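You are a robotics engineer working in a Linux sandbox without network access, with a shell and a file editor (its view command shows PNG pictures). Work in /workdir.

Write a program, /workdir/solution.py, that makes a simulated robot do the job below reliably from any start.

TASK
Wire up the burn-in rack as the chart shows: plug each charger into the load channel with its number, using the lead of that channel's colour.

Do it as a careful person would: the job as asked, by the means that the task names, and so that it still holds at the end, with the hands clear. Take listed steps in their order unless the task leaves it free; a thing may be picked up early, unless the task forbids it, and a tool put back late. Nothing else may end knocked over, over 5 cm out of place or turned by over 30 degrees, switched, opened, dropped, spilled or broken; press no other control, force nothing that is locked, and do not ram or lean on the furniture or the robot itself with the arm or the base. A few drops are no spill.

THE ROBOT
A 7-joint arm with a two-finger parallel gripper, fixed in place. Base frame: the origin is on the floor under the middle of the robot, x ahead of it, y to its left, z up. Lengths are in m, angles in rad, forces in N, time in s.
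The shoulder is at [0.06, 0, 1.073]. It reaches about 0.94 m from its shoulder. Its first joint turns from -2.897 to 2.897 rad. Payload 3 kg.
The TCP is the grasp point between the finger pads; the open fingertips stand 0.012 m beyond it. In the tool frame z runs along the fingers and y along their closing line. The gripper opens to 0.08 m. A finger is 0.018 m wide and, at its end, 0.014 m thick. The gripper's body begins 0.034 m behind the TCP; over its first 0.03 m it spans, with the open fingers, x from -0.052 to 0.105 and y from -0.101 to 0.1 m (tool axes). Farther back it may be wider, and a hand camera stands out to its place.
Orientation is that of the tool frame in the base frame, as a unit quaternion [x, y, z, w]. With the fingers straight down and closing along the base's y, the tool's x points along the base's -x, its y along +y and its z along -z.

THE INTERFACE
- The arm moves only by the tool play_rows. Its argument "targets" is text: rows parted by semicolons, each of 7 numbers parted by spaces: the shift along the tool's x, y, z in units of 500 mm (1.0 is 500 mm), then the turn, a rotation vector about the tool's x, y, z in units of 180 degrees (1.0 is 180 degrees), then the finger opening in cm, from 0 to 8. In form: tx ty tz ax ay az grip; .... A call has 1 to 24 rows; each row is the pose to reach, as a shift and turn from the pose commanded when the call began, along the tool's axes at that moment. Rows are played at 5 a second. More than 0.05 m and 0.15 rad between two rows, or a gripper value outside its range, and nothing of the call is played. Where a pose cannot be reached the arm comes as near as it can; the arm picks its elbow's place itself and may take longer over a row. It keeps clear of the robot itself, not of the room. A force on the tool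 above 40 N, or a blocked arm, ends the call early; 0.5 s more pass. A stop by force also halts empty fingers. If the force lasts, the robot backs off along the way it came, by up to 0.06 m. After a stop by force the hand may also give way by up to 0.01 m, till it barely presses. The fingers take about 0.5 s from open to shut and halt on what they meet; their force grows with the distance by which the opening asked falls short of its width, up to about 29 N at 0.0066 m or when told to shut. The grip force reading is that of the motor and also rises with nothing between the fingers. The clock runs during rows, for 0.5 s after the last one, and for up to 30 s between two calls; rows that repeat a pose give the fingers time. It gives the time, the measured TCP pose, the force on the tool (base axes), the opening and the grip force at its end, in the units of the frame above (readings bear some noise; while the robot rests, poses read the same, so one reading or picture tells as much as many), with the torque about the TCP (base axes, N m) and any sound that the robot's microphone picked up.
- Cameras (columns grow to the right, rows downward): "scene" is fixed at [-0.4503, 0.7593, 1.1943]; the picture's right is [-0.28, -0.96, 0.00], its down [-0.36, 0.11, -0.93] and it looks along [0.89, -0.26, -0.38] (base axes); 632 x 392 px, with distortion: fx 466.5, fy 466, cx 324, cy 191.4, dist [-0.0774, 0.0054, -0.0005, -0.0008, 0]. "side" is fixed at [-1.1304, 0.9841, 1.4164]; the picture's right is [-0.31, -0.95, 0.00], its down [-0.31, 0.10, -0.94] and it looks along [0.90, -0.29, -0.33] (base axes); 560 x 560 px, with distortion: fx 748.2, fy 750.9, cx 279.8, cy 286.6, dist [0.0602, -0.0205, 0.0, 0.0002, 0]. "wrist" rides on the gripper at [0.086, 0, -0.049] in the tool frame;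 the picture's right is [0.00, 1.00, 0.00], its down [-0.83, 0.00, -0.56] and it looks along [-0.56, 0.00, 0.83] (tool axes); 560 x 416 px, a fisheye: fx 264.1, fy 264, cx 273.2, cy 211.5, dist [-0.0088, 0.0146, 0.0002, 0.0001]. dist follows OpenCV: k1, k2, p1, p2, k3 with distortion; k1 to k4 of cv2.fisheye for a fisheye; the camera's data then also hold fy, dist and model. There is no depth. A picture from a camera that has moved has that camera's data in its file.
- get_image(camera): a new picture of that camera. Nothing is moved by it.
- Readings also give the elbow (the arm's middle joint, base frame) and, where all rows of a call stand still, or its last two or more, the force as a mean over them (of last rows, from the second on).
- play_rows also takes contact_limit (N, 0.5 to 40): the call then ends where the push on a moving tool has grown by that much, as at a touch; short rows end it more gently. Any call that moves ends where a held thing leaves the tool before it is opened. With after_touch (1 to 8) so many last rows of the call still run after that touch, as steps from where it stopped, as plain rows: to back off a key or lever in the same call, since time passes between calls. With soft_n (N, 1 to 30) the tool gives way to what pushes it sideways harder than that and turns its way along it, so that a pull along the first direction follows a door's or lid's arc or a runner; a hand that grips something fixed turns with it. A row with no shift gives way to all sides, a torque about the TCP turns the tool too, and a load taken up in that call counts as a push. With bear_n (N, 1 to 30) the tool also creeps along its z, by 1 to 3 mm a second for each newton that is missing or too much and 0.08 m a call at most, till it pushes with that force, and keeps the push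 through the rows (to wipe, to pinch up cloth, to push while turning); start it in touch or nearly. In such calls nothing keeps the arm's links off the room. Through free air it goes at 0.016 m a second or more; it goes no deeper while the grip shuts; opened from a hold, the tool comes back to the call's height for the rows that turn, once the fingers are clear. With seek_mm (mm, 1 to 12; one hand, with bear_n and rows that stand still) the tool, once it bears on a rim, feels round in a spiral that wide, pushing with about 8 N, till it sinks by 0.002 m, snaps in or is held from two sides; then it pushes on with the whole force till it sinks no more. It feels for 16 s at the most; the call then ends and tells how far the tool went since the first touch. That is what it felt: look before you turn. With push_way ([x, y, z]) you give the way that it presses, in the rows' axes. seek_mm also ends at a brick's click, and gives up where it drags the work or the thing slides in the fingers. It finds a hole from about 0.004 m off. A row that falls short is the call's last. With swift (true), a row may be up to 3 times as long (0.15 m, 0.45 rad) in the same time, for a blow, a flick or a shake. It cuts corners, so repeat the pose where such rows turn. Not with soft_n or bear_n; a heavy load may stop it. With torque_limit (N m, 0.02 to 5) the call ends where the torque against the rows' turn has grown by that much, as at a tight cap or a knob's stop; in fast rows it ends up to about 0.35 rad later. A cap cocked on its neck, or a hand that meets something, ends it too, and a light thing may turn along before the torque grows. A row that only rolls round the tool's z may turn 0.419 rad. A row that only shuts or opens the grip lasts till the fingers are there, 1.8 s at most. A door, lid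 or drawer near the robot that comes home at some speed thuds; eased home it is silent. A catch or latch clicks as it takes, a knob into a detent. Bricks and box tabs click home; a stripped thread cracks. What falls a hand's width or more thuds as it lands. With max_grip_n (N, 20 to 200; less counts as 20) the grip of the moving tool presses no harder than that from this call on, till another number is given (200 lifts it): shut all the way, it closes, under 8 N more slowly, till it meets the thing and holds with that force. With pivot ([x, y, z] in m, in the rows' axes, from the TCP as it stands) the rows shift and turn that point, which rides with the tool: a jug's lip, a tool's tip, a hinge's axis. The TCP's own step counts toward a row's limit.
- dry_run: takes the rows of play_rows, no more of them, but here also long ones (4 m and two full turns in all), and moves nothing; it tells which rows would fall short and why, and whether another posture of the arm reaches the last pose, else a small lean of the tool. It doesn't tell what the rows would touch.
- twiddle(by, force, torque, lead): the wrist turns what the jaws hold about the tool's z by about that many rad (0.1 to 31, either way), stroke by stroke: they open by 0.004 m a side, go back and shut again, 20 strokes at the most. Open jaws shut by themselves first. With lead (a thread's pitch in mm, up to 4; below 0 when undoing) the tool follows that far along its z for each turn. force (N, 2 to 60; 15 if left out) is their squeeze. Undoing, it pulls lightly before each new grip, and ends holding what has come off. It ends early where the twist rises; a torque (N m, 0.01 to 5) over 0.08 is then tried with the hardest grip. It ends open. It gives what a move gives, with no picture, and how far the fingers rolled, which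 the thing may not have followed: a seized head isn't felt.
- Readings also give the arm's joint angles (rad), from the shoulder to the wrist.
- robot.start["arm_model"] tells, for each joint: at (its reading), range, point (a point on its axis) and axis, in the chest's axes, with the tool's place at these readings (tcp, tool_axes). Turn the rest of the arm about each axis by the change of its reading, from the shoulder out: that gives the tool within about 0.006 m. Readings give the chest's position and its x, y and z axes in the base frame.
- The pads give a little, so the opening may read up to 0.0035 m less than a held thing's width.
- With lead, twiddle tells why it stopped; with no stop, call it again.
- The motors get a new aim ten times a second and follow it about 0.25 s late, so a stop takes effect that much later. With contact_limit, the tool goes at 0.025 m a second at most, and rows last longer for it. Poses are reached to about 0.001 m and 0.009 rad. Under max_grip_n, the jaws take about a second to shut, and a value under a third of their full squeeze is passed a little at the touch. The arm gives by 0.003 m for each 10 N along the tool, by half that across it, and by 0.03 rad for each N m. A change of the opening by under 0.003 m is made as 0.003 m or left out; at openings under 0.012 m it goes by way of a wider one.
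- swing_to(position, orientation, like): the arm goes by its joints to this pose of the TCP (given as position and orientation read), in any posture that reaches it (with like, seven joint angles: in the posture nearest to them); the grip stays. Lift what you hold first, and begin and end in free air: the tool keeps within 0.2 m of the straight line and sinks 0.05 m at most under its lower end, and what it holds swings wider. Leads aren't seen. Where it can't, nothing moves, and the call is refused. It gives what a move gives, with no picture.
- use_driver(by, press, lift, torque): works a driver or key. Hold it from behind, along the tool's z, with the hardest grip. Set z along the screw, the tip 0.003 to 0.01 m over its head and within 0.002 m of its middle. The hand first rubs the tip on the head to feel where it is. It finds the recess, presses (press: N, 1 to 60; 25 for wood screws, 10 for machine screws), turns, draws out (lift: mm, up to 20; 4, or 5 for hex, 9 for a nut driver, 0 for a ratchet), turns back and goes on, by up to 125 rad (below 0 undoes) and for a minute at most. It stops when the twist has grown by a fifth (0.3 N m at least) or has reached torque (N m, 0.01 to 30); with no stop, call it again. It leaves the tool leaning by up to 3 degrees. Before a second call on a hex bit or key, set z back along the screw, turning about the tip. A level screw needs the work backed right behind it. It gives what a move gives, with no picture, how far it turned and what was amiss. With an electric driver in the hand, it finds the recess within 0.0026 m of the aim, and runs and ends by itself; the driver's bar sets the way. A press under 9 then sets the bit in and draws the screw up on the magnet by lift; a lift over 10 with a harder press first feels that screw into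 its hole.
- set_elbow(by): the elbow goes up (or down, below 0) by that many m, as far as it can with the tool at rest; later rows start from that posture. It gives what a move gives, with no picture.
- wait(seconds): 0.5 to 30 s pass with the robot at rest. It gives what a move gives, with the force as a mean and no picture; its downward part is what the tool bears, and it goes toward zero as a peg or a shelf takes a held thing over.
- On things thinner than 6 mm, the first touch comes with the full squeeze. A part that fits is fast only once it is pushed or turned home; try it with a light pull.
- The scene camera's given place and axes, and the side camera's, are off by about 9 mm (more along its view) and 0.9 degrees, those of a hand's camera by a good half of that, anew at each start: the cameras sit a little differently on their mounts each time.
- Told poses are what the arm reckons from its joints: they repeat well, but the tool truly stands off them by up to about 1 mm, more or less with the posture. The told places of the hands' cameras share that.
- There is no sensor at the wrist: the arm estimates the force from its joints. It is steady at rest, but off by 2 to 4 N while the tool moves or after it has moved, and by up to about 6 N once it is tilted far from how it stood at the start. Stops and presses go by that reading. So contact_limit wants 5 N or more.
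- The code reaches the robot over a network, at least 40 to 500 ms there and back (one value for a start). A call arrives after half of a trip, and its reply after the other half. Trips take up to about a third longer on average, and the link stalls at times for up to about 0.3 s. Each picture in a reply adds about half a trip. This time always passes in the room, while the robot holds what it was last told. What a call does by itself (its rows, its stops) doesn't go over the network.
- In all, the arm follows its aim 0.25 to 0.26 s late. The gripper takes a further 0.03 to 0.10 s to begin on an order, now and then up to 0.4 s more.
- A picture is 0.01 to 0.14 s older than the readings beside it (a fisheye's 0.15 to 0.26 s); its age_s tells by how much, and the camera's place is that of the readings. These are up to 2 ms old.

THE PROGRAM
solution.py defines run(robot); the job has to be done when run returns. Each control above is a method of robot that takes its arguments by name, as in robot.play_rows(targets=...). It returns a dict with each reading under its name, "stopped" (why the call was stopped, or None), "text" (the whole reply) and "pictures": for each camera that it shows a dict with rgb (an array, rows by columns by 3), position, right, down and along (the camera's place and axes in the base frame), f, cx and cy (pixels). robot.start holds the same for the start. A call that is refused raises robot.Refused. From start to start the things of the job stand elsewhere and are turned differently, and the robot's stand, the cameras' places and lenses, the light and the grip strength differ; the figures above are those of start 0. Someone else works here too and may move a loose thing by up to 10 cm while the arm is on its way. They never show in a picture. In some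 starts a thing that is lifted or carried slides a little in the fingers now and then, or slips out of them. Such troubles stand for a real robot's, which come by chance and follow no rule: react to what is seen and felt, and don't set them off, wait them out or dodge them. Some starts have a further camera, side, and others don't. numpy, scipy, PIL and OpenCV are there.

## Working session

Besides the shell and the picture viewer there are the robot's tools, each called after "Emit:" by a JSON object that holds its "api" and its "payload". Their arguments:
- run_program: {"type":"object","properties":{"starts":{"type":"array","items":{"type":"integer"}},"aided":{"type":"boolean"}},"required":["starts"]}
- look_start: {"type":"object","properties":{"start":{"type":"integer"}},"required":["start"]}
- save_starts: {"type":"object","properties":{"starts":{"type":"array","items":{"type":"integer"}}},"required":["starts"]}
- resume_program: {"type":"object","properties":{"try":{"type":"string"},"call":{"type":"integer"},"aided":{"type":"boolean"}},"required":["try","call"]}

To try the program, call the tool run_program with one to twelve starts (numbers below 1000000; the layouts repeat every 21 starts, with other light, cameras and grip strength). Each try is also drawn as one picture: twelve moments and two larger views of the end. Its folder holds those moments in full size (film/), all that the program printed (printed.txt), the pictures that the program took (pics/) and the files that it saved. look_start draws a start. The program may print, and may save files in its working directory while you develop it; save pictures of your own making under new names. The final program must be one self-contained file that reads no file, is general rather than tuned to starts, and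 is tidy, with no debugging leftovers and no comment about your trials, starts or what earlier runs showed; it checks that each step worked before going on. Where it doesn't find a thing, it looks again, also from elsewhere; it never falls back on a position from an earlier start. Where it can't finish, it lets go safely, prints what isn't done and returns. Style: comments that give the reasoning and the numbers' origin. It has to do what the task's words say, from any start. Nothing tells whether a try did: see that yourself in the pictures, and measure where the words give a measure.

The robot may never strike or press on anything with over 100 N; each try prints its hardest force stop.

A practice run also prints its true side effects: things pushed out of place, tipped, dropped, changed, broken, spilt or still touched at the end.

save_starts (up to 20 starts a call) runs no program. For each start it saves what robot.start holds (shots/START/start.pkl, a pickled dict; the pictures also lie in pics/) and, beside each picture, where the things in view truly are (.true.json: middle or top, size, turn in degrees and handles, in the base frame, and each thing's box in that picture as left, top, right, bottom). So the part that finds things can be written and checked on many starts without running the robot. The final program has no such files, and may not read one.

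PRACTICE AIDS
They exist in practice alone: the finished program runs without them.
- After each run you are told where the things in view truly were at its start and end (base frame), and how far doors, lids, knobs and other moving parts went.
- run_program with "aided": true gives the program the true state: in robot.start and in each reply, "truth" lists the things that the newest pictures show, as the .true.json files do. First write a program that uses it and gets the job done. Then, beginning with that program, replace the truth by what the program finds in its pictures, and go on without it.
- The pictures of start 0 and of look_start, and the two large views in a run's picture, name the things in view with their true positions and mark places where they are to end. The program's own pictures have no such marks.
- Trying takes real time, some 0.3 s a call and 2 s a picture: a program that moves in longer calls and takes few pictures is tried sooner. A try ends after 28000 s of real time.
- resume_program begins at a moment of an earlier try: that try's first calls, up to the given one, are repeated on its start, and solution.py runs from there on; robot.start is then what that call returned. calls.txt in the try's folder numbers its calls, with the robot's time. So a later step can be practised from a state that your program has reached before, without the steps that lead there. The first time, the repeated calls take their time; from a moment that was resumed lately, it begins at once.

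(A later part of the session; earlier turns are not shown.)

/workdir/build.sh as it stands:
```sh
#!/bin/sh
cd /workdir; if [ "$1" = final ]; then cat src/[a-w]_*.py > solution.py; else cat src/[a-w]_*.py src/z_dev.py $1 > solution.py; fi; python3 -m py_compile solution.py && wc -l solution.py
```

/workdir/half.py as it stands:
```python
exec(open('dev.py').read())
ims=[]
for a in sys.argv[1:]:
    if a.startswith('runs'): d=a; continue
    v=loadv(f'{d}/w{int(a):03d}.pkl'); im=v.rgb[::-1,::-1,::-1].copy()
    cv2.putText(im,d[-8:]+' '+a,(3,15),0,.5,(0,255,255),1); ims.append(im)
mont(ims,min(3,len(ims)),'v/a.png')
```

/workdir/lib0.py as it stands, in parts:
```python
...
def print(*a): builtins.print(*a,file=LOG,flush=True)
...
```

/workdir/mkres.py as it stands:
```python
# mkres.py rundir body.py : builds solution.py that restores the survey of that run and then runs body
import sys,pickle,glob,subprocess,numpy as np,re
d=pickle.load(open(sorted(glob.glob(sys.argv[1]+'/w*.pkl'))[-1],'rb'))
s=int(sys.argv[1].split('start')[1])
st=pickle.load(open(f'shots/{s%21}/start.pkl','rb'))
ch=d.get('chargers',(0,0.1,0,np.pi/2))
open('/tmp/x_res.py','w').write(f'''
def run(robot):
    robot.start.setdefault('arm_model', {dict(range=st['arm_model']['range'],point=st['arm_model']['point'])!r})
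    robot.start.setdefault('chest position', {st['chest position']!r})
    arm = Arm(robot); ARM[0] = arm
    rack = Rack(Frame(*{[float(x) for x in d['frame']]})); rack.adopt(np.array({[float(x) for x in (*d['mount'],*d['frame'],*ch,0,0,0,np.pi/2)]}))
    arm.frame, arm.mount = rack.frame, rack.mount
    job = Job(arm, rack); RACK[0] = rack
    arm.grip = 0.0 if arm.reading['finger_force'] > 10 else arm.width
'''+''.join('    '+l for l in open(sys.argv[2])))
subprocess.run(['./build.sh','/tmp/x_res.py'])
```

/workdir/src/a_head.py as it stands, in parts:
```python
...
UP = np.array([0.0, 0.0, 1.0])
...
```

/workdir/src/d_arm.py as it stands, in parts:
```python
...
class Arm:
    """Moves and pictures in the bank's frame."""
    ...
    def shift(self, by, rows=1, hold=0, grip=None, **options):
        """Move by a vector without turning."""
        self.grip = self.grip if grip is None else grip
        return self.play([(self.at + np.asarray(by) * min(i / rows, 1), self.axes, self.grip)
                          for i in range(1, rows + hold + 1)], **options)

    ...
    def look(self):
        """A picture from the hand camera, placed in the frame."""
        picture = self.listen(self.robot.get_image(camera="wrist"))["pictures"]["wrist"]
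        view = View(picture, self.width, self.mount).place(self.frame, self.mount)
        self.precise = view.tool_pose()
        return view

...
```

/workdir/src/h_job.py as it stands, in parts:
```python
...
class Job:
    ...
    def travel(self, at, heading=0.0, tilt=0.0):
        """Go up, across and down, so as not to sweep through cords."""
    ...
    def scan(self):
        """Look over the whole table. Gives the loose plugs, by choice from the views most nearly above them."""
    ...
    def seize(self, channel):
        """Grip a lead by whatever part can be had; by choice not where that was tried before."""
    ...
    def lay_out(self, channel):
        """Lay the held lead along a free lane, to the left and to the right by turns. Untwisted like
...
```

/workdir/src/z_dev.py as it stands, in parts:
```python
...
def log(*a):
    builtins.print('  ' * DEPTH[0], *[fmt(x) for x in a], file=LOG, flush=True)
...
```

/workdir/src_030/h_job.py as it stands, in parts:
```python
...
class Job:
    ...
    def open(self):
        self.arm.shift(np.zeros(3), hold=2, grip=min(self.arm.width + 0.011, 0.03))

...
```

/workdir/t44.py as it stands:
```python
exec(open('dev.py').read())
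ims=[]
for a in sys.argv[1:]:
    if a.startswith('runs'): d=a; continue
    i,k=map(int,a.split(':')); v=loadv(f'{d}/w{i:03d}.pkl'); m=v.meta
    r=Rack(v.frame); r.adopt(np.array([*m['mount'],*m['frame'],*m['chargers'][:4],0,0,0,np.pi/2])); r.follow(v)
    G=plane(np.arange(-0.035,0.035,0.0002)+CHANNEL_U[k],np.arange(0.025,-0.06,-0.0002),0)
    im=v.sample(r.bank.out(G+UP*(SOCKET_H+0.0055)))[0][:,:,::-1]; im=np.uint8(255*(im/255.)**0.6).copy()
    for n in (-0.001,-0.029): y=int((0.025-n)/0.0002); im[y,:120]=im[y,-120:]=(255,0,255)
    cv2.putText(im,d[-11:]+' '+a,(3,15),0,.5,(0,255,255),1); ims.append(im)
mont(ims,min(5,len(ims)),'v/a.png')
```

View /workdir/v/a.png

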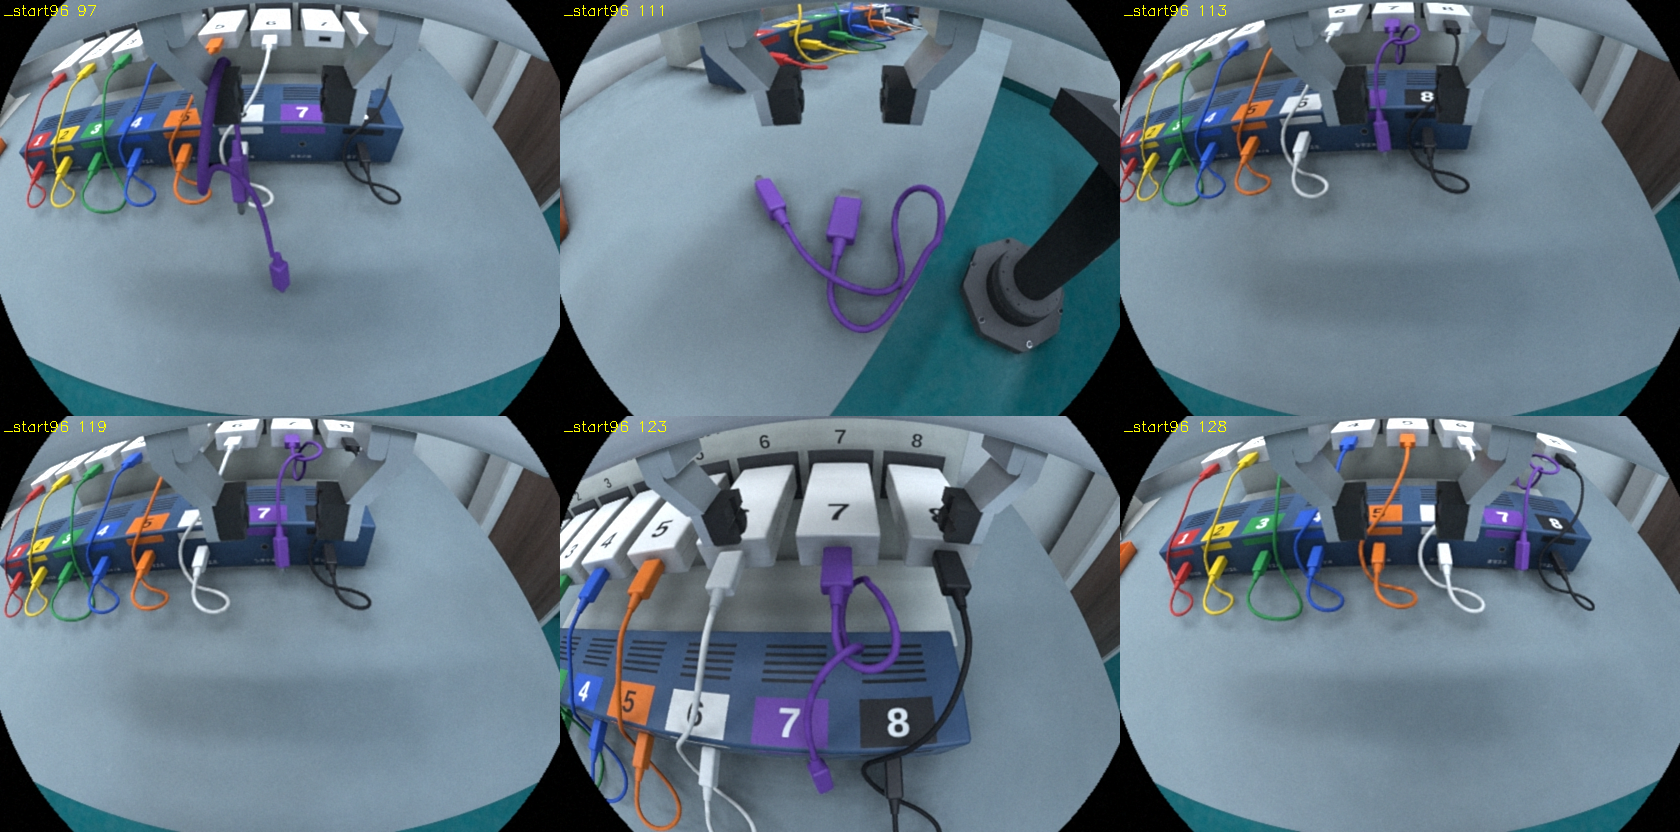

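```bash
cd /workdir && d=runs/032_start96; sed -n '771,806p' $d/log.txt | sed -e 's/ Q \[[^]]*\]//' | cut -c1-150; cat > /tmp/b.py <<'E'
job.seated[:]=True; job.seated[6]=False
job.scan()
_m=Arm.move
def mv(self,*a,**k):
    r=_m(self,*a,**k)
    if 'hold' not in k or k['hold']!=2: self.look(); robot.get_image(camera='scene')
    return r
job.seize(6)
Arm.move=mv
job.lay_out(6); arm.look(); job.travel(np.array([0.1,-0.12,0.17])); arm.look()
E
python3 mkres.py runs/032_start96 /tmp/b.py
```

```text
 > scan 
   #410 t800 11 at [330.7, -119.5, 168.9] miss 1.4 h0.00 t0.00 q7 -0.32 F [0.1, -0.3, -1.1] w 0.0297 
   look w091 [0.3305, -0.1197, 0.1687] t 799.5
   #412 t802 8 at [109.1, -119.8, 169.8] miss 0.9 h-0.00 t-0.00 q7 0.19 F [1.9, -1.7, -0.5] w 0.0297 
   look w092 [0.1091, -0.1194, 0.1696] t 802.2
   #414 t805 8 at [-109.7, -121.1, 170.2] miss 1.1 h-0.00 t-0.00 q7 0.55 F [0.7, -1.5, -0.7] w 0.0297 
   look w093 [-0.1095, -0.1208, 0.1702] t 804.9
   #416 t808 8 at [-329.9, -120.8, 169.3] miss 1.1 h-0.00 t-0.00 q7 0.82 F [1.8, -1.5, 0.2] w 0.0297 
   look w094 [-0.3299, -0.1206, 0.1694] t 807.6
 < scan {}
 > lay_anew 6 
   > seize 6 
     > choose - ['S', 'S', 'S', 'S'] 
       #418 t813 21 at [347.1, -73.7, 85.7] miss 2.9 h-2.01 t0.10 q7 1.56 F [0.7, 0.7, -0.3] w 0.0297 
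       look w095 [0.3467, -0.0736, 0.0858] t 813.2
     < choose G([0.3317, -0.0467, 0.0132] h-0.21 t0.10 o0.0120 f0.0004 c4.27)
     > shut_on G([0.3317, -0.0467, 0.0132] h-0.21 t0.10 o0.0120 f0.0004 c4.27) [0.0007, 0.012] 
       #420 t818 16 at [331.7, -47.0, 27.1] miss 0.4 h-0.21 t0.10 q7 -0.08 F [-0.1, -1.3, 0.9] w 0.0117 
       #421 t820 8 at [331.8, -46.5, 13.5] miss 0.3 h-0.21 t0.10 q7 -0.09 F [1.3, -1.1, 0.6] w 0.0117 {'contact_limit': 12}
       #422 t821 3 at [331.8, -46.6, 13.5] miss 0.1 h-0.21 t0.10 q7 -0.10 F [1.0, -1.1, 0.1] w 0.0024 
   > lay_out 6 
     > free_lane 6 
     < free_lane [-0.0, -0.13, 0.0]
     #423 t825 16 at [330.7, -128.8, 359.7] miss 1.7 h-0.00 t0.10 q7 -0.25 F [1.3, -0.9, 0.6] w 0.0024 
     #424 t830 20 at [-79.8, -130.2, 360.4] miss 0.5 h-1.22 t0.10 q7 1.84 F [1.0, -1.3, -1.5] w 0.0024 
     #425 t836 24 at [104.6, -130.5, 65.2] miss 0.7 h-1.54 t0.10 q7 2.06 F [-0.0, -0.6, 0.3] w 0.0024 
     #426 t837 2 at [120.7, -129.9, 40.0] miss 0.7 h-1.57 t0.11 q7 2.06 F [1.6, -0.8, 0.7] w 0.0024 
     > put_down [0.12, -0.13, 0.04] -1.5708 
       #427 t838 2 at [119.7, -130.4, 40.2] miss 0.5 h-1.57 t0.10 q7 2.02 F [-0.1, -1.1, 0.1] w 0.0024 
       #428 t839 2 at [119.9, -130.4, 30.5] miss 0.4 h-1.57 t0.10 q7 2.00 F [-1.1, -2.7, 0.7] w 0.0024 
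       #429 t841 9 at [119.4, -129.5, 28.9] miss 12.4 h-1.57 t0.10 q7 1.92 F [-0.1, -1.8, 0.0] w 0.0024 {'contact_limit': 12} stopped in row 5: the fo
       #430 t842 3 at [120.2, -130.4, 29.0] miss 1.2 h-1.57 t0.10 q7 1.92 F [0.1, -1.5, 1.7] w 0.0135 
       #431 t844 3 at [119.1, -130.2, 88.2] miss 1.4 h-1.57 t0.11 q7 1.91 F [0.8, -1.6, -1.0] w 0.0135 
 > scan 
   #432 t848 17 at [358.0, -120.0, 169.6] miss 0.8 h-0.00 t-0.01 q7 -0.34 F [0.5, -0.7, -0.4] w 0.0303 
   look w096 [0.3582, -0.1199, 0.1696] t 847.8
1665 solution.py
```

```bash
cd /workdir && d=runs/032_start98; grep -nE "TROUBLE|^ > |^ *> (plug_|unplug|press)|< (push_home|gap)|heard: pop" $d/log.txt | grep -v "^[0-9]*: > \(free_landing\|scan\|let_go\)\|^[0-9]*: < free" | sed -e 's/ Q \[[^]]*\]//' -e 's/stops so far.*//' -e 's/miss.*heard/heard/' | cut -c1-90 | awk '/< gap/{printf "%s ", $NF; next} {print}' | sed -n '14,200p'
```

```text
263:     > plug_barrel 6 [0.135, -0.177, 0.0] 
293:       < push_home True
-0.0015 324: > wire 5 [-0.0652, -0.0867, 0.0045] 
337:   > plug_flat 5 
351:     < push_home True
352:     > plug_barrel 5 [0.103, -0.177, 0.0] 
382:       < push_home True
-0.001 413: > wire 2 [0.011, -0.0634, 0.0045] 
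426:   > plug_flat 2 
440:     < push_home True
441:     > plug_barrel 2 [-0.113, -0.177, 0.0] 
454:         ! TROUBLE shut_on the fingers shut to 0.0101 m
471: > plug_barrel 2 [-0.0911, -0.173, 0.006] 
501:   < push_home True
0.006 512:   > unplug 2 1 
518:     #290 t551 9 at [-92.0, -46.8, 39.7] heard: pop 
534:   < push_home True
-0.002 545: > inspect 
inf inf -0.001 0.004 560:   > press 1 1 0.004 
-0.001 -0.0025 inf inf inf inf 0.01 598:   > press 5 0 0.01 
-0.0015 -0.0015 -0.001 -0.002 -0.0005 640: > wire 4 [0.2183, -0.1423, 0.0045] 
653:   > plug_flat 4 
667:     < push_home True
668:     > plug_barrel 4 [0.041, -0.177, 0.0] 
698:       < push_home True
-0.002 723: > wire 0 [-0.0541, -0.1557, 0.0045] 
749:   ! TROUBLE take its flat plug can't be gripped
767: > wire 0 [-0.052, -0.156, 0.0045] 
785:     ! TROUBLE shut_on the fingers shut to 0.0088 m
799: > lay_anew 0 
836: > wire 3 [-0.2524, -0.1161, 0.0045] 
849:   > plug_flat 3 
863:     < push_home True
864:     > plug_barrel 3 [-0.051, -0.177, 0.0] 
899:       < push_home True
0.0055 910:       > unplug 3 1 
916:         #505 t930 9 at [-30.6, -46.3, 40.3] heard: pop 
931:       < push_home True
0.006 942:       > unplug 3 1 
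948:         #523 t961 9 at [-30.3, -45.1, 41.4] heard: pop 
957:         #527 t967 14 at [-30.3, -33.6, 39.2] heard: pop 
964:       < push_home True
965: > inspect 
inf inf -0.0015 0.0035 982:   > press 1 1 0.0035 
-0.0015 -0.0025 -0.002 0.008 1008:   > press 3 1 0.008 
inf 1028:   > press 4 0 0.01 
1034:     ! TROUBLE shut_on the fingers shut to 0.0000 m
-0.0025 0.01 1041:   > press 5 0 0.01 
-0.0015 -0.0015 -0.0015 -0.0025 -0.0005 1079: > wire 0 [0.305, -0.1097, 0.0045] 
1092:   > plug_flat 0 
1109:     < push_home True
1110:     > plug_barrel 0 [-0.247, -0.177, 0.0] 
1140:       < push_home True
0.0015 1151:       > unplug 0 1 
1157:         #633 t1160 9 at [-217.3, -43.2, 40.1] heard: pop 
1173:       < push_home True
0.0015 1184:       > unplug 0 1 
1190:         #652 t1193 9 at [-217.0, -43.4, 39.1] heard: pop 
1206:       < push_home True
1207: > inspect 
-0.001 -0.0015 -0.0005 0.0055 1224:   > press 1 1 0.0055 
-0.0015 -0.0025 -0.0015 0.008 1250:   > press 3 1 0.008 
inf -0.0025 -0.0015 -0.0015 -0.0015 -0.0015 -0.002 -0.0005 1300: > lay_anew 4 
1301:   > unplug 4 1 
1307:     #705 t1277 9 at [30.8, -47.5, 39.4] heard: pop 
1322: > inspect 
-0.0015 -0.002 -0.001 0.0045 1339:   > press 1 1 0.0045 
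-0.0015 -0.001 -0.0015 0.0065 1365:   > press 3 1 0.0065 
inf inf -0.0015 -0.0015 -0.0015 -0.0015 -0.002 -0.0005 1417: > wire 4 [-0.0579, -0.1318, 0.0045] 
1430:   > plug_flat 4 
1444:     < push_home True
1445:     > plug_barrel 4 [0.061, -0.177, 0.0] 
1475:       < push_home True
-0.0025 1486: > inspect 
-0.002 -0.0015 -0.001 0.0045 1501:   > press 1 1 0.0045 
-0.0015 -0.0025 -0.0015 0.008 1527:   > press 3 1 0.008 
-0.0015 -0.0025 -0.0015 -0.0015 -0.0015 -0.0015 -0.002 -0.001 
```

```bash
cd /workdir && cat > t46.py <<'E'
import re,glob,sys
out=[]; seen=set()
for d in sorted(sum([glob.glob(a) for a in sys.argv[1:]],[])):
    L=open(d+'/log.txt').read().split('\n')
    for i,l in enumerate(L):
        m=re.search(r'look w(\d+)',l)
        if m: w=int(m.group(1))
        m=re.search(r'> gap S (\d) 1',l)
        if m:
            g=float(L[i+1].split()[-1]); key=(d,m.group(1))
            if 0.0011<g<1 and key not in seen: seen.add(key); out+= [d,'%d:%s'%(w,m.group(1))]; print(d[-11:],w,m.group(1),g,file=sys.stderr,end='; ')
print(*out)
E
python3 t44.py $(python3 t46.py 'runs/030_*' 'runs/032_*'); python3 -c "
import cv2; a=cv2.imread('/workdir/v/a.png'); cv2.imwrite('/workdir/v/a.png',cv2.resize(a,None,fx=0.7,fy=0.7,interpolation=cv2.INTER_AREA))"
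```

```text
030_start65 87 7 0.002; 030_start65 92 3 0.008; 030_start65 117 5 0.004; 030_start66 193 7 0.0095; 030_start69 44 3 0.009; 030_start71 109 4 0.0065; 030_start72 118 5 0.0085; 32_start100 126 0 0.002; 32_start100 126 1 0.002; 032_start94 58 4 0.0025; 032_start96 230 0 0.0035; 032_start96 230 1 0.003; 032_start96 253 7 0.0015; 032_start98 64 2 0.006; 032_start98 67 1 0.004; 032_start98 115 3 0.0055; 032_start98 132 0 0.0015; 
```

View /workdir/v/a.png

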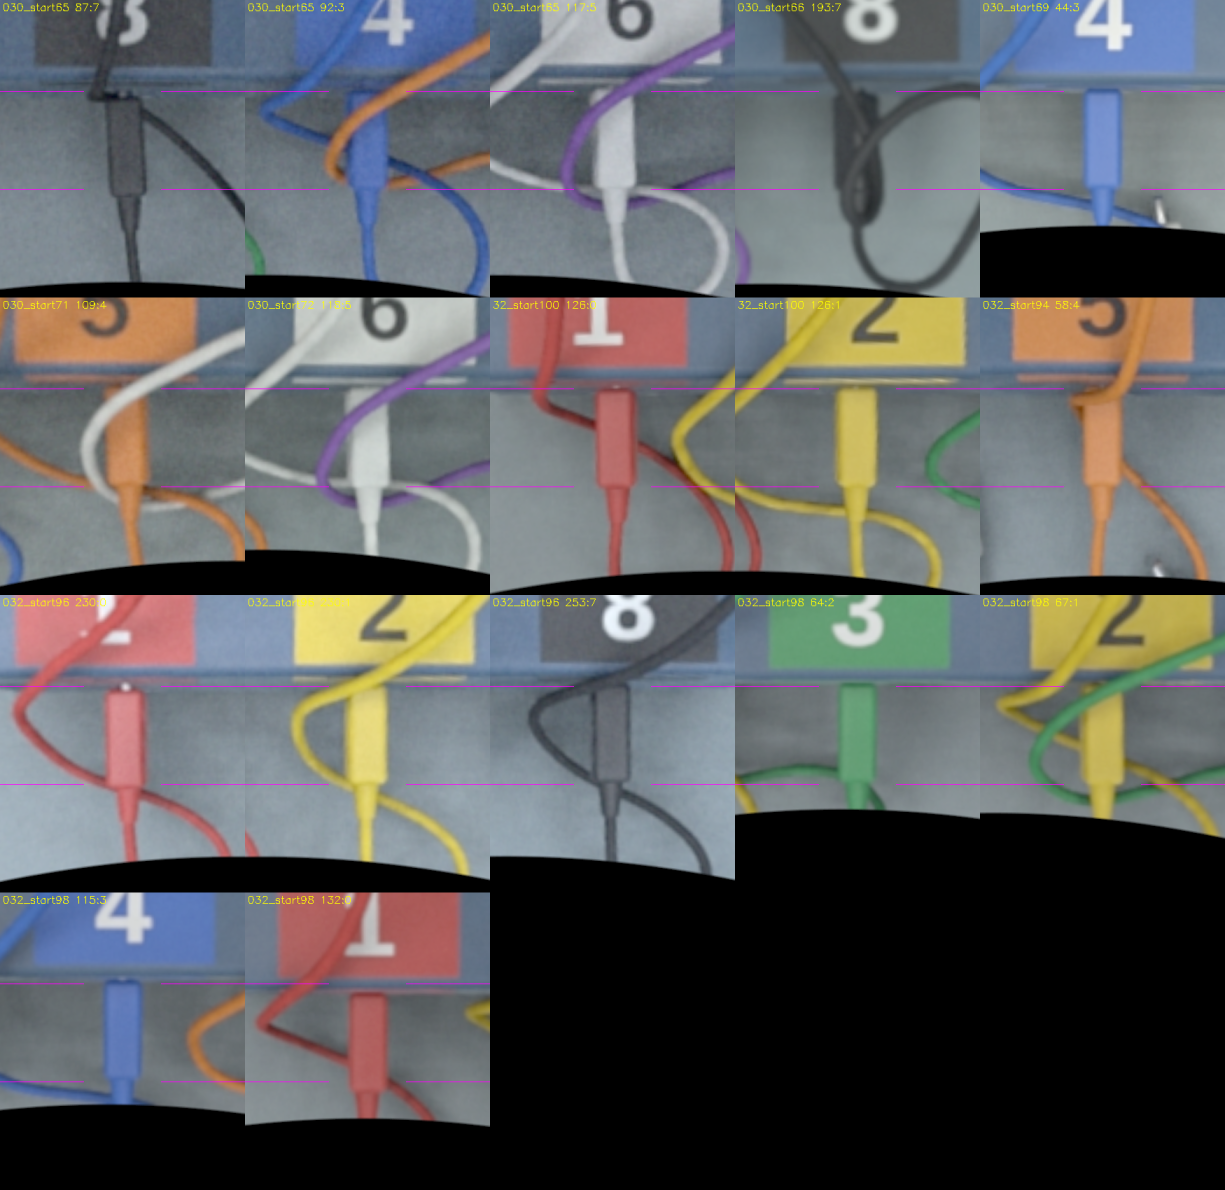

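Emit:
{"api": "resume_program", "payload": {"try": "032_start96", "call": 409}}

```text
start 96: the program ran to its end; ended at 861 s after 39 calls; force stops 0; side effects: none; picture: runs/035_start96/film.png
truly, at the start (base frame, m): red lead middle [0.176, 0.523, 0.742]; red flat plug middle [0.203, 0.612, 0.745], turned -29.0 degrees; red barrel plug middle [0.238, 0.593, 0.745], turned -29.0 degrees; yellow lead middle [0.018, 0.636, 0.742]; yellow flat plug middle [0.043, 0.726, 0.745], turned -28.0 degrees; yellow barrel plug middle [0.078, 0.708, 0.745], turned -28.0 degrees; green lead middle [0.283, 0.422, 0.742]; green flat plug middle [0.333, 0.502, 0.745], turned -45.0 degrees; green barrel plug middle [0.362, 0.474, 0.745], turned -45.0 degrees; blue lead middle [0.115, 0.563, 0.742]; blue flat plug middle [0.129, 0.655, 0.745], turned -20.0 degrees; blue barrel plug middle [0.166, 0.641, 0.745], turned -20.0 degrees; orange lead middle [0.356, 0.254, 0.742]; orange flat plug middle [0.432, 0.31, 0.745], turned -66.0 degrees; orange barrel plug middle [0.448, 0.273, 0.745], turned -66.0 degrees; white lead middle [0.236, 0.464, 0.742]
truly, at the end (base frame, m): red lead middle [0.168, 0.706, 0.79]; red flat plug middle [0.256, 0.761, 0.852], turned -45.0 degrees; red barrel plug middle [0.164, 0.709, 0.771], turned -45.0 degrees; yellow lead middle [0.214, 0.659, 0.788]; yellow flat plug middle [0.299, 0.717, 0.852], turned -45.0 degrees; yellow barrel plug middle [0.209, 0.666, 0.772], turned -45.0 degrees; green lead middle [0.266, 0.6, 0.784]; green flat plug middle [0.343, 0.674, 0.852], turned -45.0 degrees; green barrel plug middle [0.253, 0.622, 0.772], turned 15.0 degrees; blue lead middle [0.303, 0.574, 0.787];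 blue flat plug middle [0.387, 0.63, 0.852], turned -45.0 degrees; blue barrel plug middle [0.297, 0.579, 0.772], turned -45.0 degrees; orange lead middle [0.347, 0.527, 0.789]; orange flat plug middle [0.431, 0.586, 0.852], turned -45.0 degrees; orange barrel plug middle [0.341, 0.535, 0.773], turned -45.0 degrees; white lead middle [0.389, 0.485, 0.788]
```

```bash
cd /workdir && d=runs/035_start96; sed -e 's/ Q \[[^]]*\]//' $d/log.txt | cut -c1-130 | sed -n '11,50p'; python3 half.py $d 0 4 6 7 8 9 10 11 12
```

```text
 > seize 6 
   > choose - ['S', 'S', 'S', 'S'] 
     #9 t813 21 at [347.7, -76.9, 86.3] miss 1.4 h-1.96 t0.10 q7 1.51 F [1.6, 0.1, 0.0] w 0.0297 
     look w004 [0.3478, -0.0767, 0.0864] t 812.9
   < choose G([0.332, -0.0484, 0.0132] h3.05 t0.10 o0.0120 f0.0004 c4.28)
   > shut_on G([0.332, -0.0484, 0.0132] h3.05 t0.10 o0.0120 f0.0004 c4.28) [0.0007, 0.012] 
     #11 t819 24 at [338.0, -60.6, 51.1] miss 1.0 h0.98 t0.10 q7 -1.22 F [2.5, -1.4, -0.4] w 0.0117 
     #12 t823 18 at [332.6, -48.5, 27.7] miss 0.8 h3.05 t0.10 q7 -2.87 F [2.6, -1.6, -0.7] w 0.0117 
     #13 t826 9 at [331.8, -47.5, 13.4] miss 0.9 h3.05 t0.10 q7 -2.86 F [2.0, -0.5, 1.5] w 0.0117 {'contact_limit': 12}
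     #14 t827 3 at [331.8, -47.5, 13.5] miss 0.1 h3.05 t0.10 q7 -2.86 F [2.0, -0.5, 1.5] w 0.0024 
 > lay_out 6 
   > free_lane 6 
   < free_lane [-0.0, -0.13, 0.0]
   #15 t833 24 at [332.6, -120.6, 321.7] miss 0.9 h0.37 t0.10 q7 -0.81 F [1.1, -0.5, -1.0] w 0.0021 
   #16 t834 3 at [330.2, -129.3, 360.5] miss 1.9 h0.00 t0.10 q7 -0.45 F [0.3, -0.7, -1.9] w 0.0018 
   look w005 [0.3307, -0.1291, 0.3606] t 834.2
   #18 t839 16 at [80.4, -129.3, 359.7] miss 0.8 h1.57 t0.10 q7 -1.53 F [3.1, -1.9, -0.5] w 0.0021 
   look w006 [0.0804, -0.1289, 0.3598] t 838.8
   #20 t845 24 at [-104.7, -129.5, 63.8] miss 0.9 h1.57 t0.10 q7 -0.71 F [2.9, -1.2, 2.0] w 0.0021 
   #21 t846 2 at [-120.0, -130.0, 39.9] miss 0.1 h1.57 t0.10 q7 -0.66 F [1.1, -1.1, 0.9] w 0.0021 
   look w007 [-0.1201, -0.13, 0.0404] t 846.1
   > put_down [-0.12, -0.13, 0.04] 1.5708 
     #23 t848 2 at [-120.2, -130.1, 40.3] miss 0.2 h1.58 t0.09 q7 -0.66 F [1.6, -0.7, 0.4] w 0.0021 
     look w008 [-0.1202, -0.1297, 0.0408] t 847.8
     #25 t850 2 at [-120.0, -130.9, 30.3] miss 0.9 h1.57 t0.10 q7 -0.65 F [1.6, -0.6, 1.5] w 0.0021 
     look w009 [-0.1199, -0.1308, 0.0305] t 849.6
     #27 t853 9 at [-119.7, -129.3, 17.3] miss 1.1 h1.57 t0.10 q7 -0.64 F [1.2, -2.5, 3.4] w 0.0021 {'contact_limit': 12}
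     look w010 [-0.1195, -0.1289, 0.0173] t 852.9
     #29 t855 3 at [-119.6, -129.3, 16.5] miss 0.9 h1.57 t0.09 q7 -0.64 F [0.5, -1.9, 1.6] w 0.0129 
     #30 t856 3 at [-119.4, -129.3, 76.5] miss 0.1 h1.57 t0.09 q7 -0.70 F [1.8, -0.2, -1.2] w 0.0129 
 look w011 [-0.1192, -0.1292, 0.0765] t 856.4
 #32 t861 17 at [99.7, -120.0, 169.8] miss 0.4 h0.00 t-0.00 q7 0.26 F [0.2, -1.8, -0.8] w 0.0129 
 look w012 [0.0999, -0.1197, 0.1695] t 860.8
```

View /workdir/v/a.png

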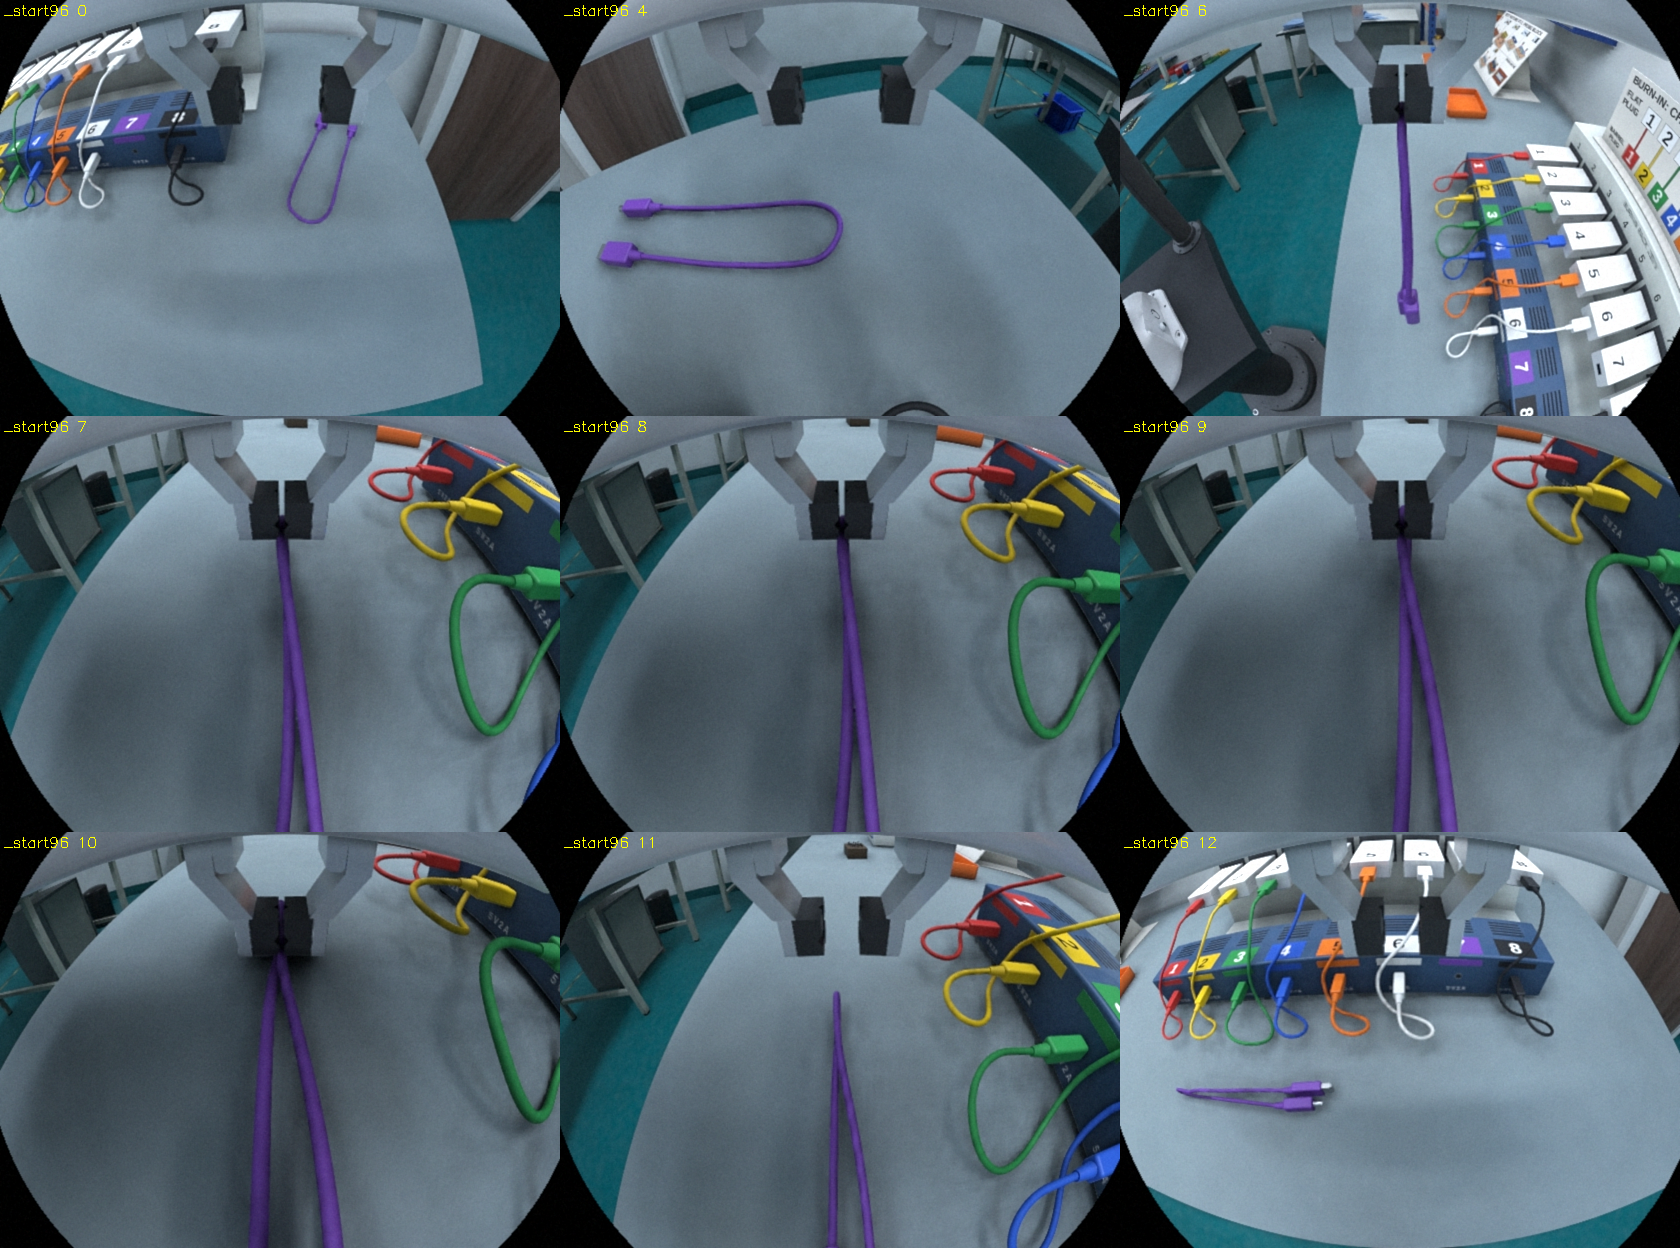

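```bash
cd /workdir && cat > /tmp/b.py <<'E'
arm.look(); robot.get_image(camera='scene')
arm.shift(np.zeros(3), hold=2, grip=0.0135); arm.look(); robot.get_image(camera='scene')
arm.shift(UP*0.02, rows=1,hold=2); arm.look()
arm.shift(UP*0.04, rows=2,hold=2); arm.look()
arm.shift(UP*0.06, rows=3,hold=2); arm.look()
arm.shift(UP*0.1, rows=3,hold=2); arm.look()
E
python3 mkres.py runs/032_start96 /tmp/b.py
```

```text
1661 solution.py
```

Emit:
{"api": "resume_program", "payload": {"try": "032_start96", "call": 429}}

```text
start 96: the program ran to its end; ended at 851 s after 13 calls; force stops 0; side effects: bi purple lead is still touched; picture: runs/036_start96/film.png
truly, at the start (base frame, m): red lead middle [0.176, 0.523, 0.742]; red flat plug middle [0.203, 0.612, 0.745], turned -29.0 degrees; red barrel plug middle [0.238, 0.593, 0.745], turned -29.0 degrees; yellow lead middle [0.018, 0.636, 0.742]; yellow flat plug middle [0.043, 0.726, 0.745], turned -28.0 degrees; yellow barrel plug middle [0.078, 0.708, 0.745], turned -28.0 degrees; green lead middle [0.283, 0.422, 0.742]; green flat plug middle [0.333, 0.502, 0.745], turned -45.0 degrees; green barrel plug middle [0.362, 0.474, 0.745], turned -45.0 degrees; blue lead middle [0.115, 0.563, 0.742]; blue flat plug middle [0.129, 0.655, 0.745], turned -20.0 degrees; blue barrel plug middle [0.166, 0.641, 0.745], turned -20.0 degrees; orange lead middle [0.356, 0.254, 0.742]; orange flat plug middle [0.432, 0.31, 0.745], turned -66.0 degrees; orange barrel plug middle [0.448, 0.273, 0.745], turned -66.0 degrees; white lead middle [0.236, 0.464, 0.742]
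truly, at the end (base frame, m): red lead middle [0.168, 0.706, 0.79]; red flat plug middle [0.256, 0.761, 0.852], turned -45.0 degrees; red barrel plug middle [0.164, 0.709, 0.771], turned -45.0 degrees; yellow lead middle [0.214, 0.659, 0.788]; yellow flat plug middle [0.299, 0.717, 0.852], turned -45.0 degrees; yellow barrel plug middle [0.209, 0.666, 0.772], turned -45.0 degrees; green lead middle [0.266, 0.6, 0.784]; green flat plug middle [0.343, 0.674, 0.852], turned -45.0 degrees; green barrel plug middle [0.253, 0.622, 0.772], turned 15.0 degrees; blue lead middle [0.303, 0.574, 0.787]; blue flat plug middle [0.387, 0.63, 0.852], turned -45.0 degrees; blue barrel plug middle [0.297, 0.579, 0.772], turned -45.0 degrees; orange lead middle [0.347, 0.527, 0.789]; orange flat plug middle [0.431, 0.586, 0.852], turned -45.0 degrees; orange barrel plug middle [0.341, 0.535, 0.773], turned -45.0 degrees; white lead middle [0.389, 0.485, 0.788]
```

```bash
cd /workdir; ls; ls runs | tail -30; wc -l src/*; cat build.sh
```

```text
__pycache__
ba0.py
ba1.py
banks.pkl
brief.sh
build.sh
crop.py
dev.py
ed.py
fin.py
fin2.py
fin3.py
full.py
g0.pkl
g1.pkl
geo.py
half.py
hand.py
lib0.py
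lint.py
mid.py
mkres.py
mont.py
pics
poised.pkl
runs
see.py
shots
solution.py
src
src_022
src_023
src_029
src_030
start0
t1.py
t10.py
t11.py
t12.py
t13.py
t14.py
t15.py
t16.py
t17.py
t18.py
t19.py
t2.py
t20.py
t21.py
t22.py
t23.py
t24.py
t25.py
t26.py
t27.py
t28.py
t29.py
t3.py
t30.py
t31.py
t32.py
t33.py
t34.py
t35.py
t36.py
t37.py
t38.py
t39.py
t4.py
t40.py
t41.py
t42.py
t43.py
t44.py
t45.py
t46.py
t5.py
t6.py
t7.py
t8.py
t9.py
t_mont.py
v
why.py
029_start60
029_start61
029_start62
030_start63
030_start64
030_start65
030_start66
030_start67
030_start68
030_start69
030_start70
030_start71
030_start72
030_start76
030_start81
031_start65
032_start100
032_start101
032_start103
032_start104
032_start85
032_start86
032_start87
032_start94
032_start95
032_start96
032_start98
032_start99
035_start96
036_start96
   89 src/a_head.py
  280 src/b_view.py
  272 src/c_leads.py
  156 src/d_arm.py
   52 src/e_survey.py
   95 src/f_grip.py
   87 src/g_push.py
  529 src/h_job.py
   13 src/x_probe.py
   11 src/x_survey.py
   86 src/z_dev.py
 1670 total
#!/bin/sh
cd /workdir; if [ "$1" = final ]; then cat src/[a-w]_*.py > solution.py; else cat src/[a-w]_*.py src/z_dev.py $1 > solution.py; fi; python3 -m py_compile solution.py && wc -l solution.py
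```

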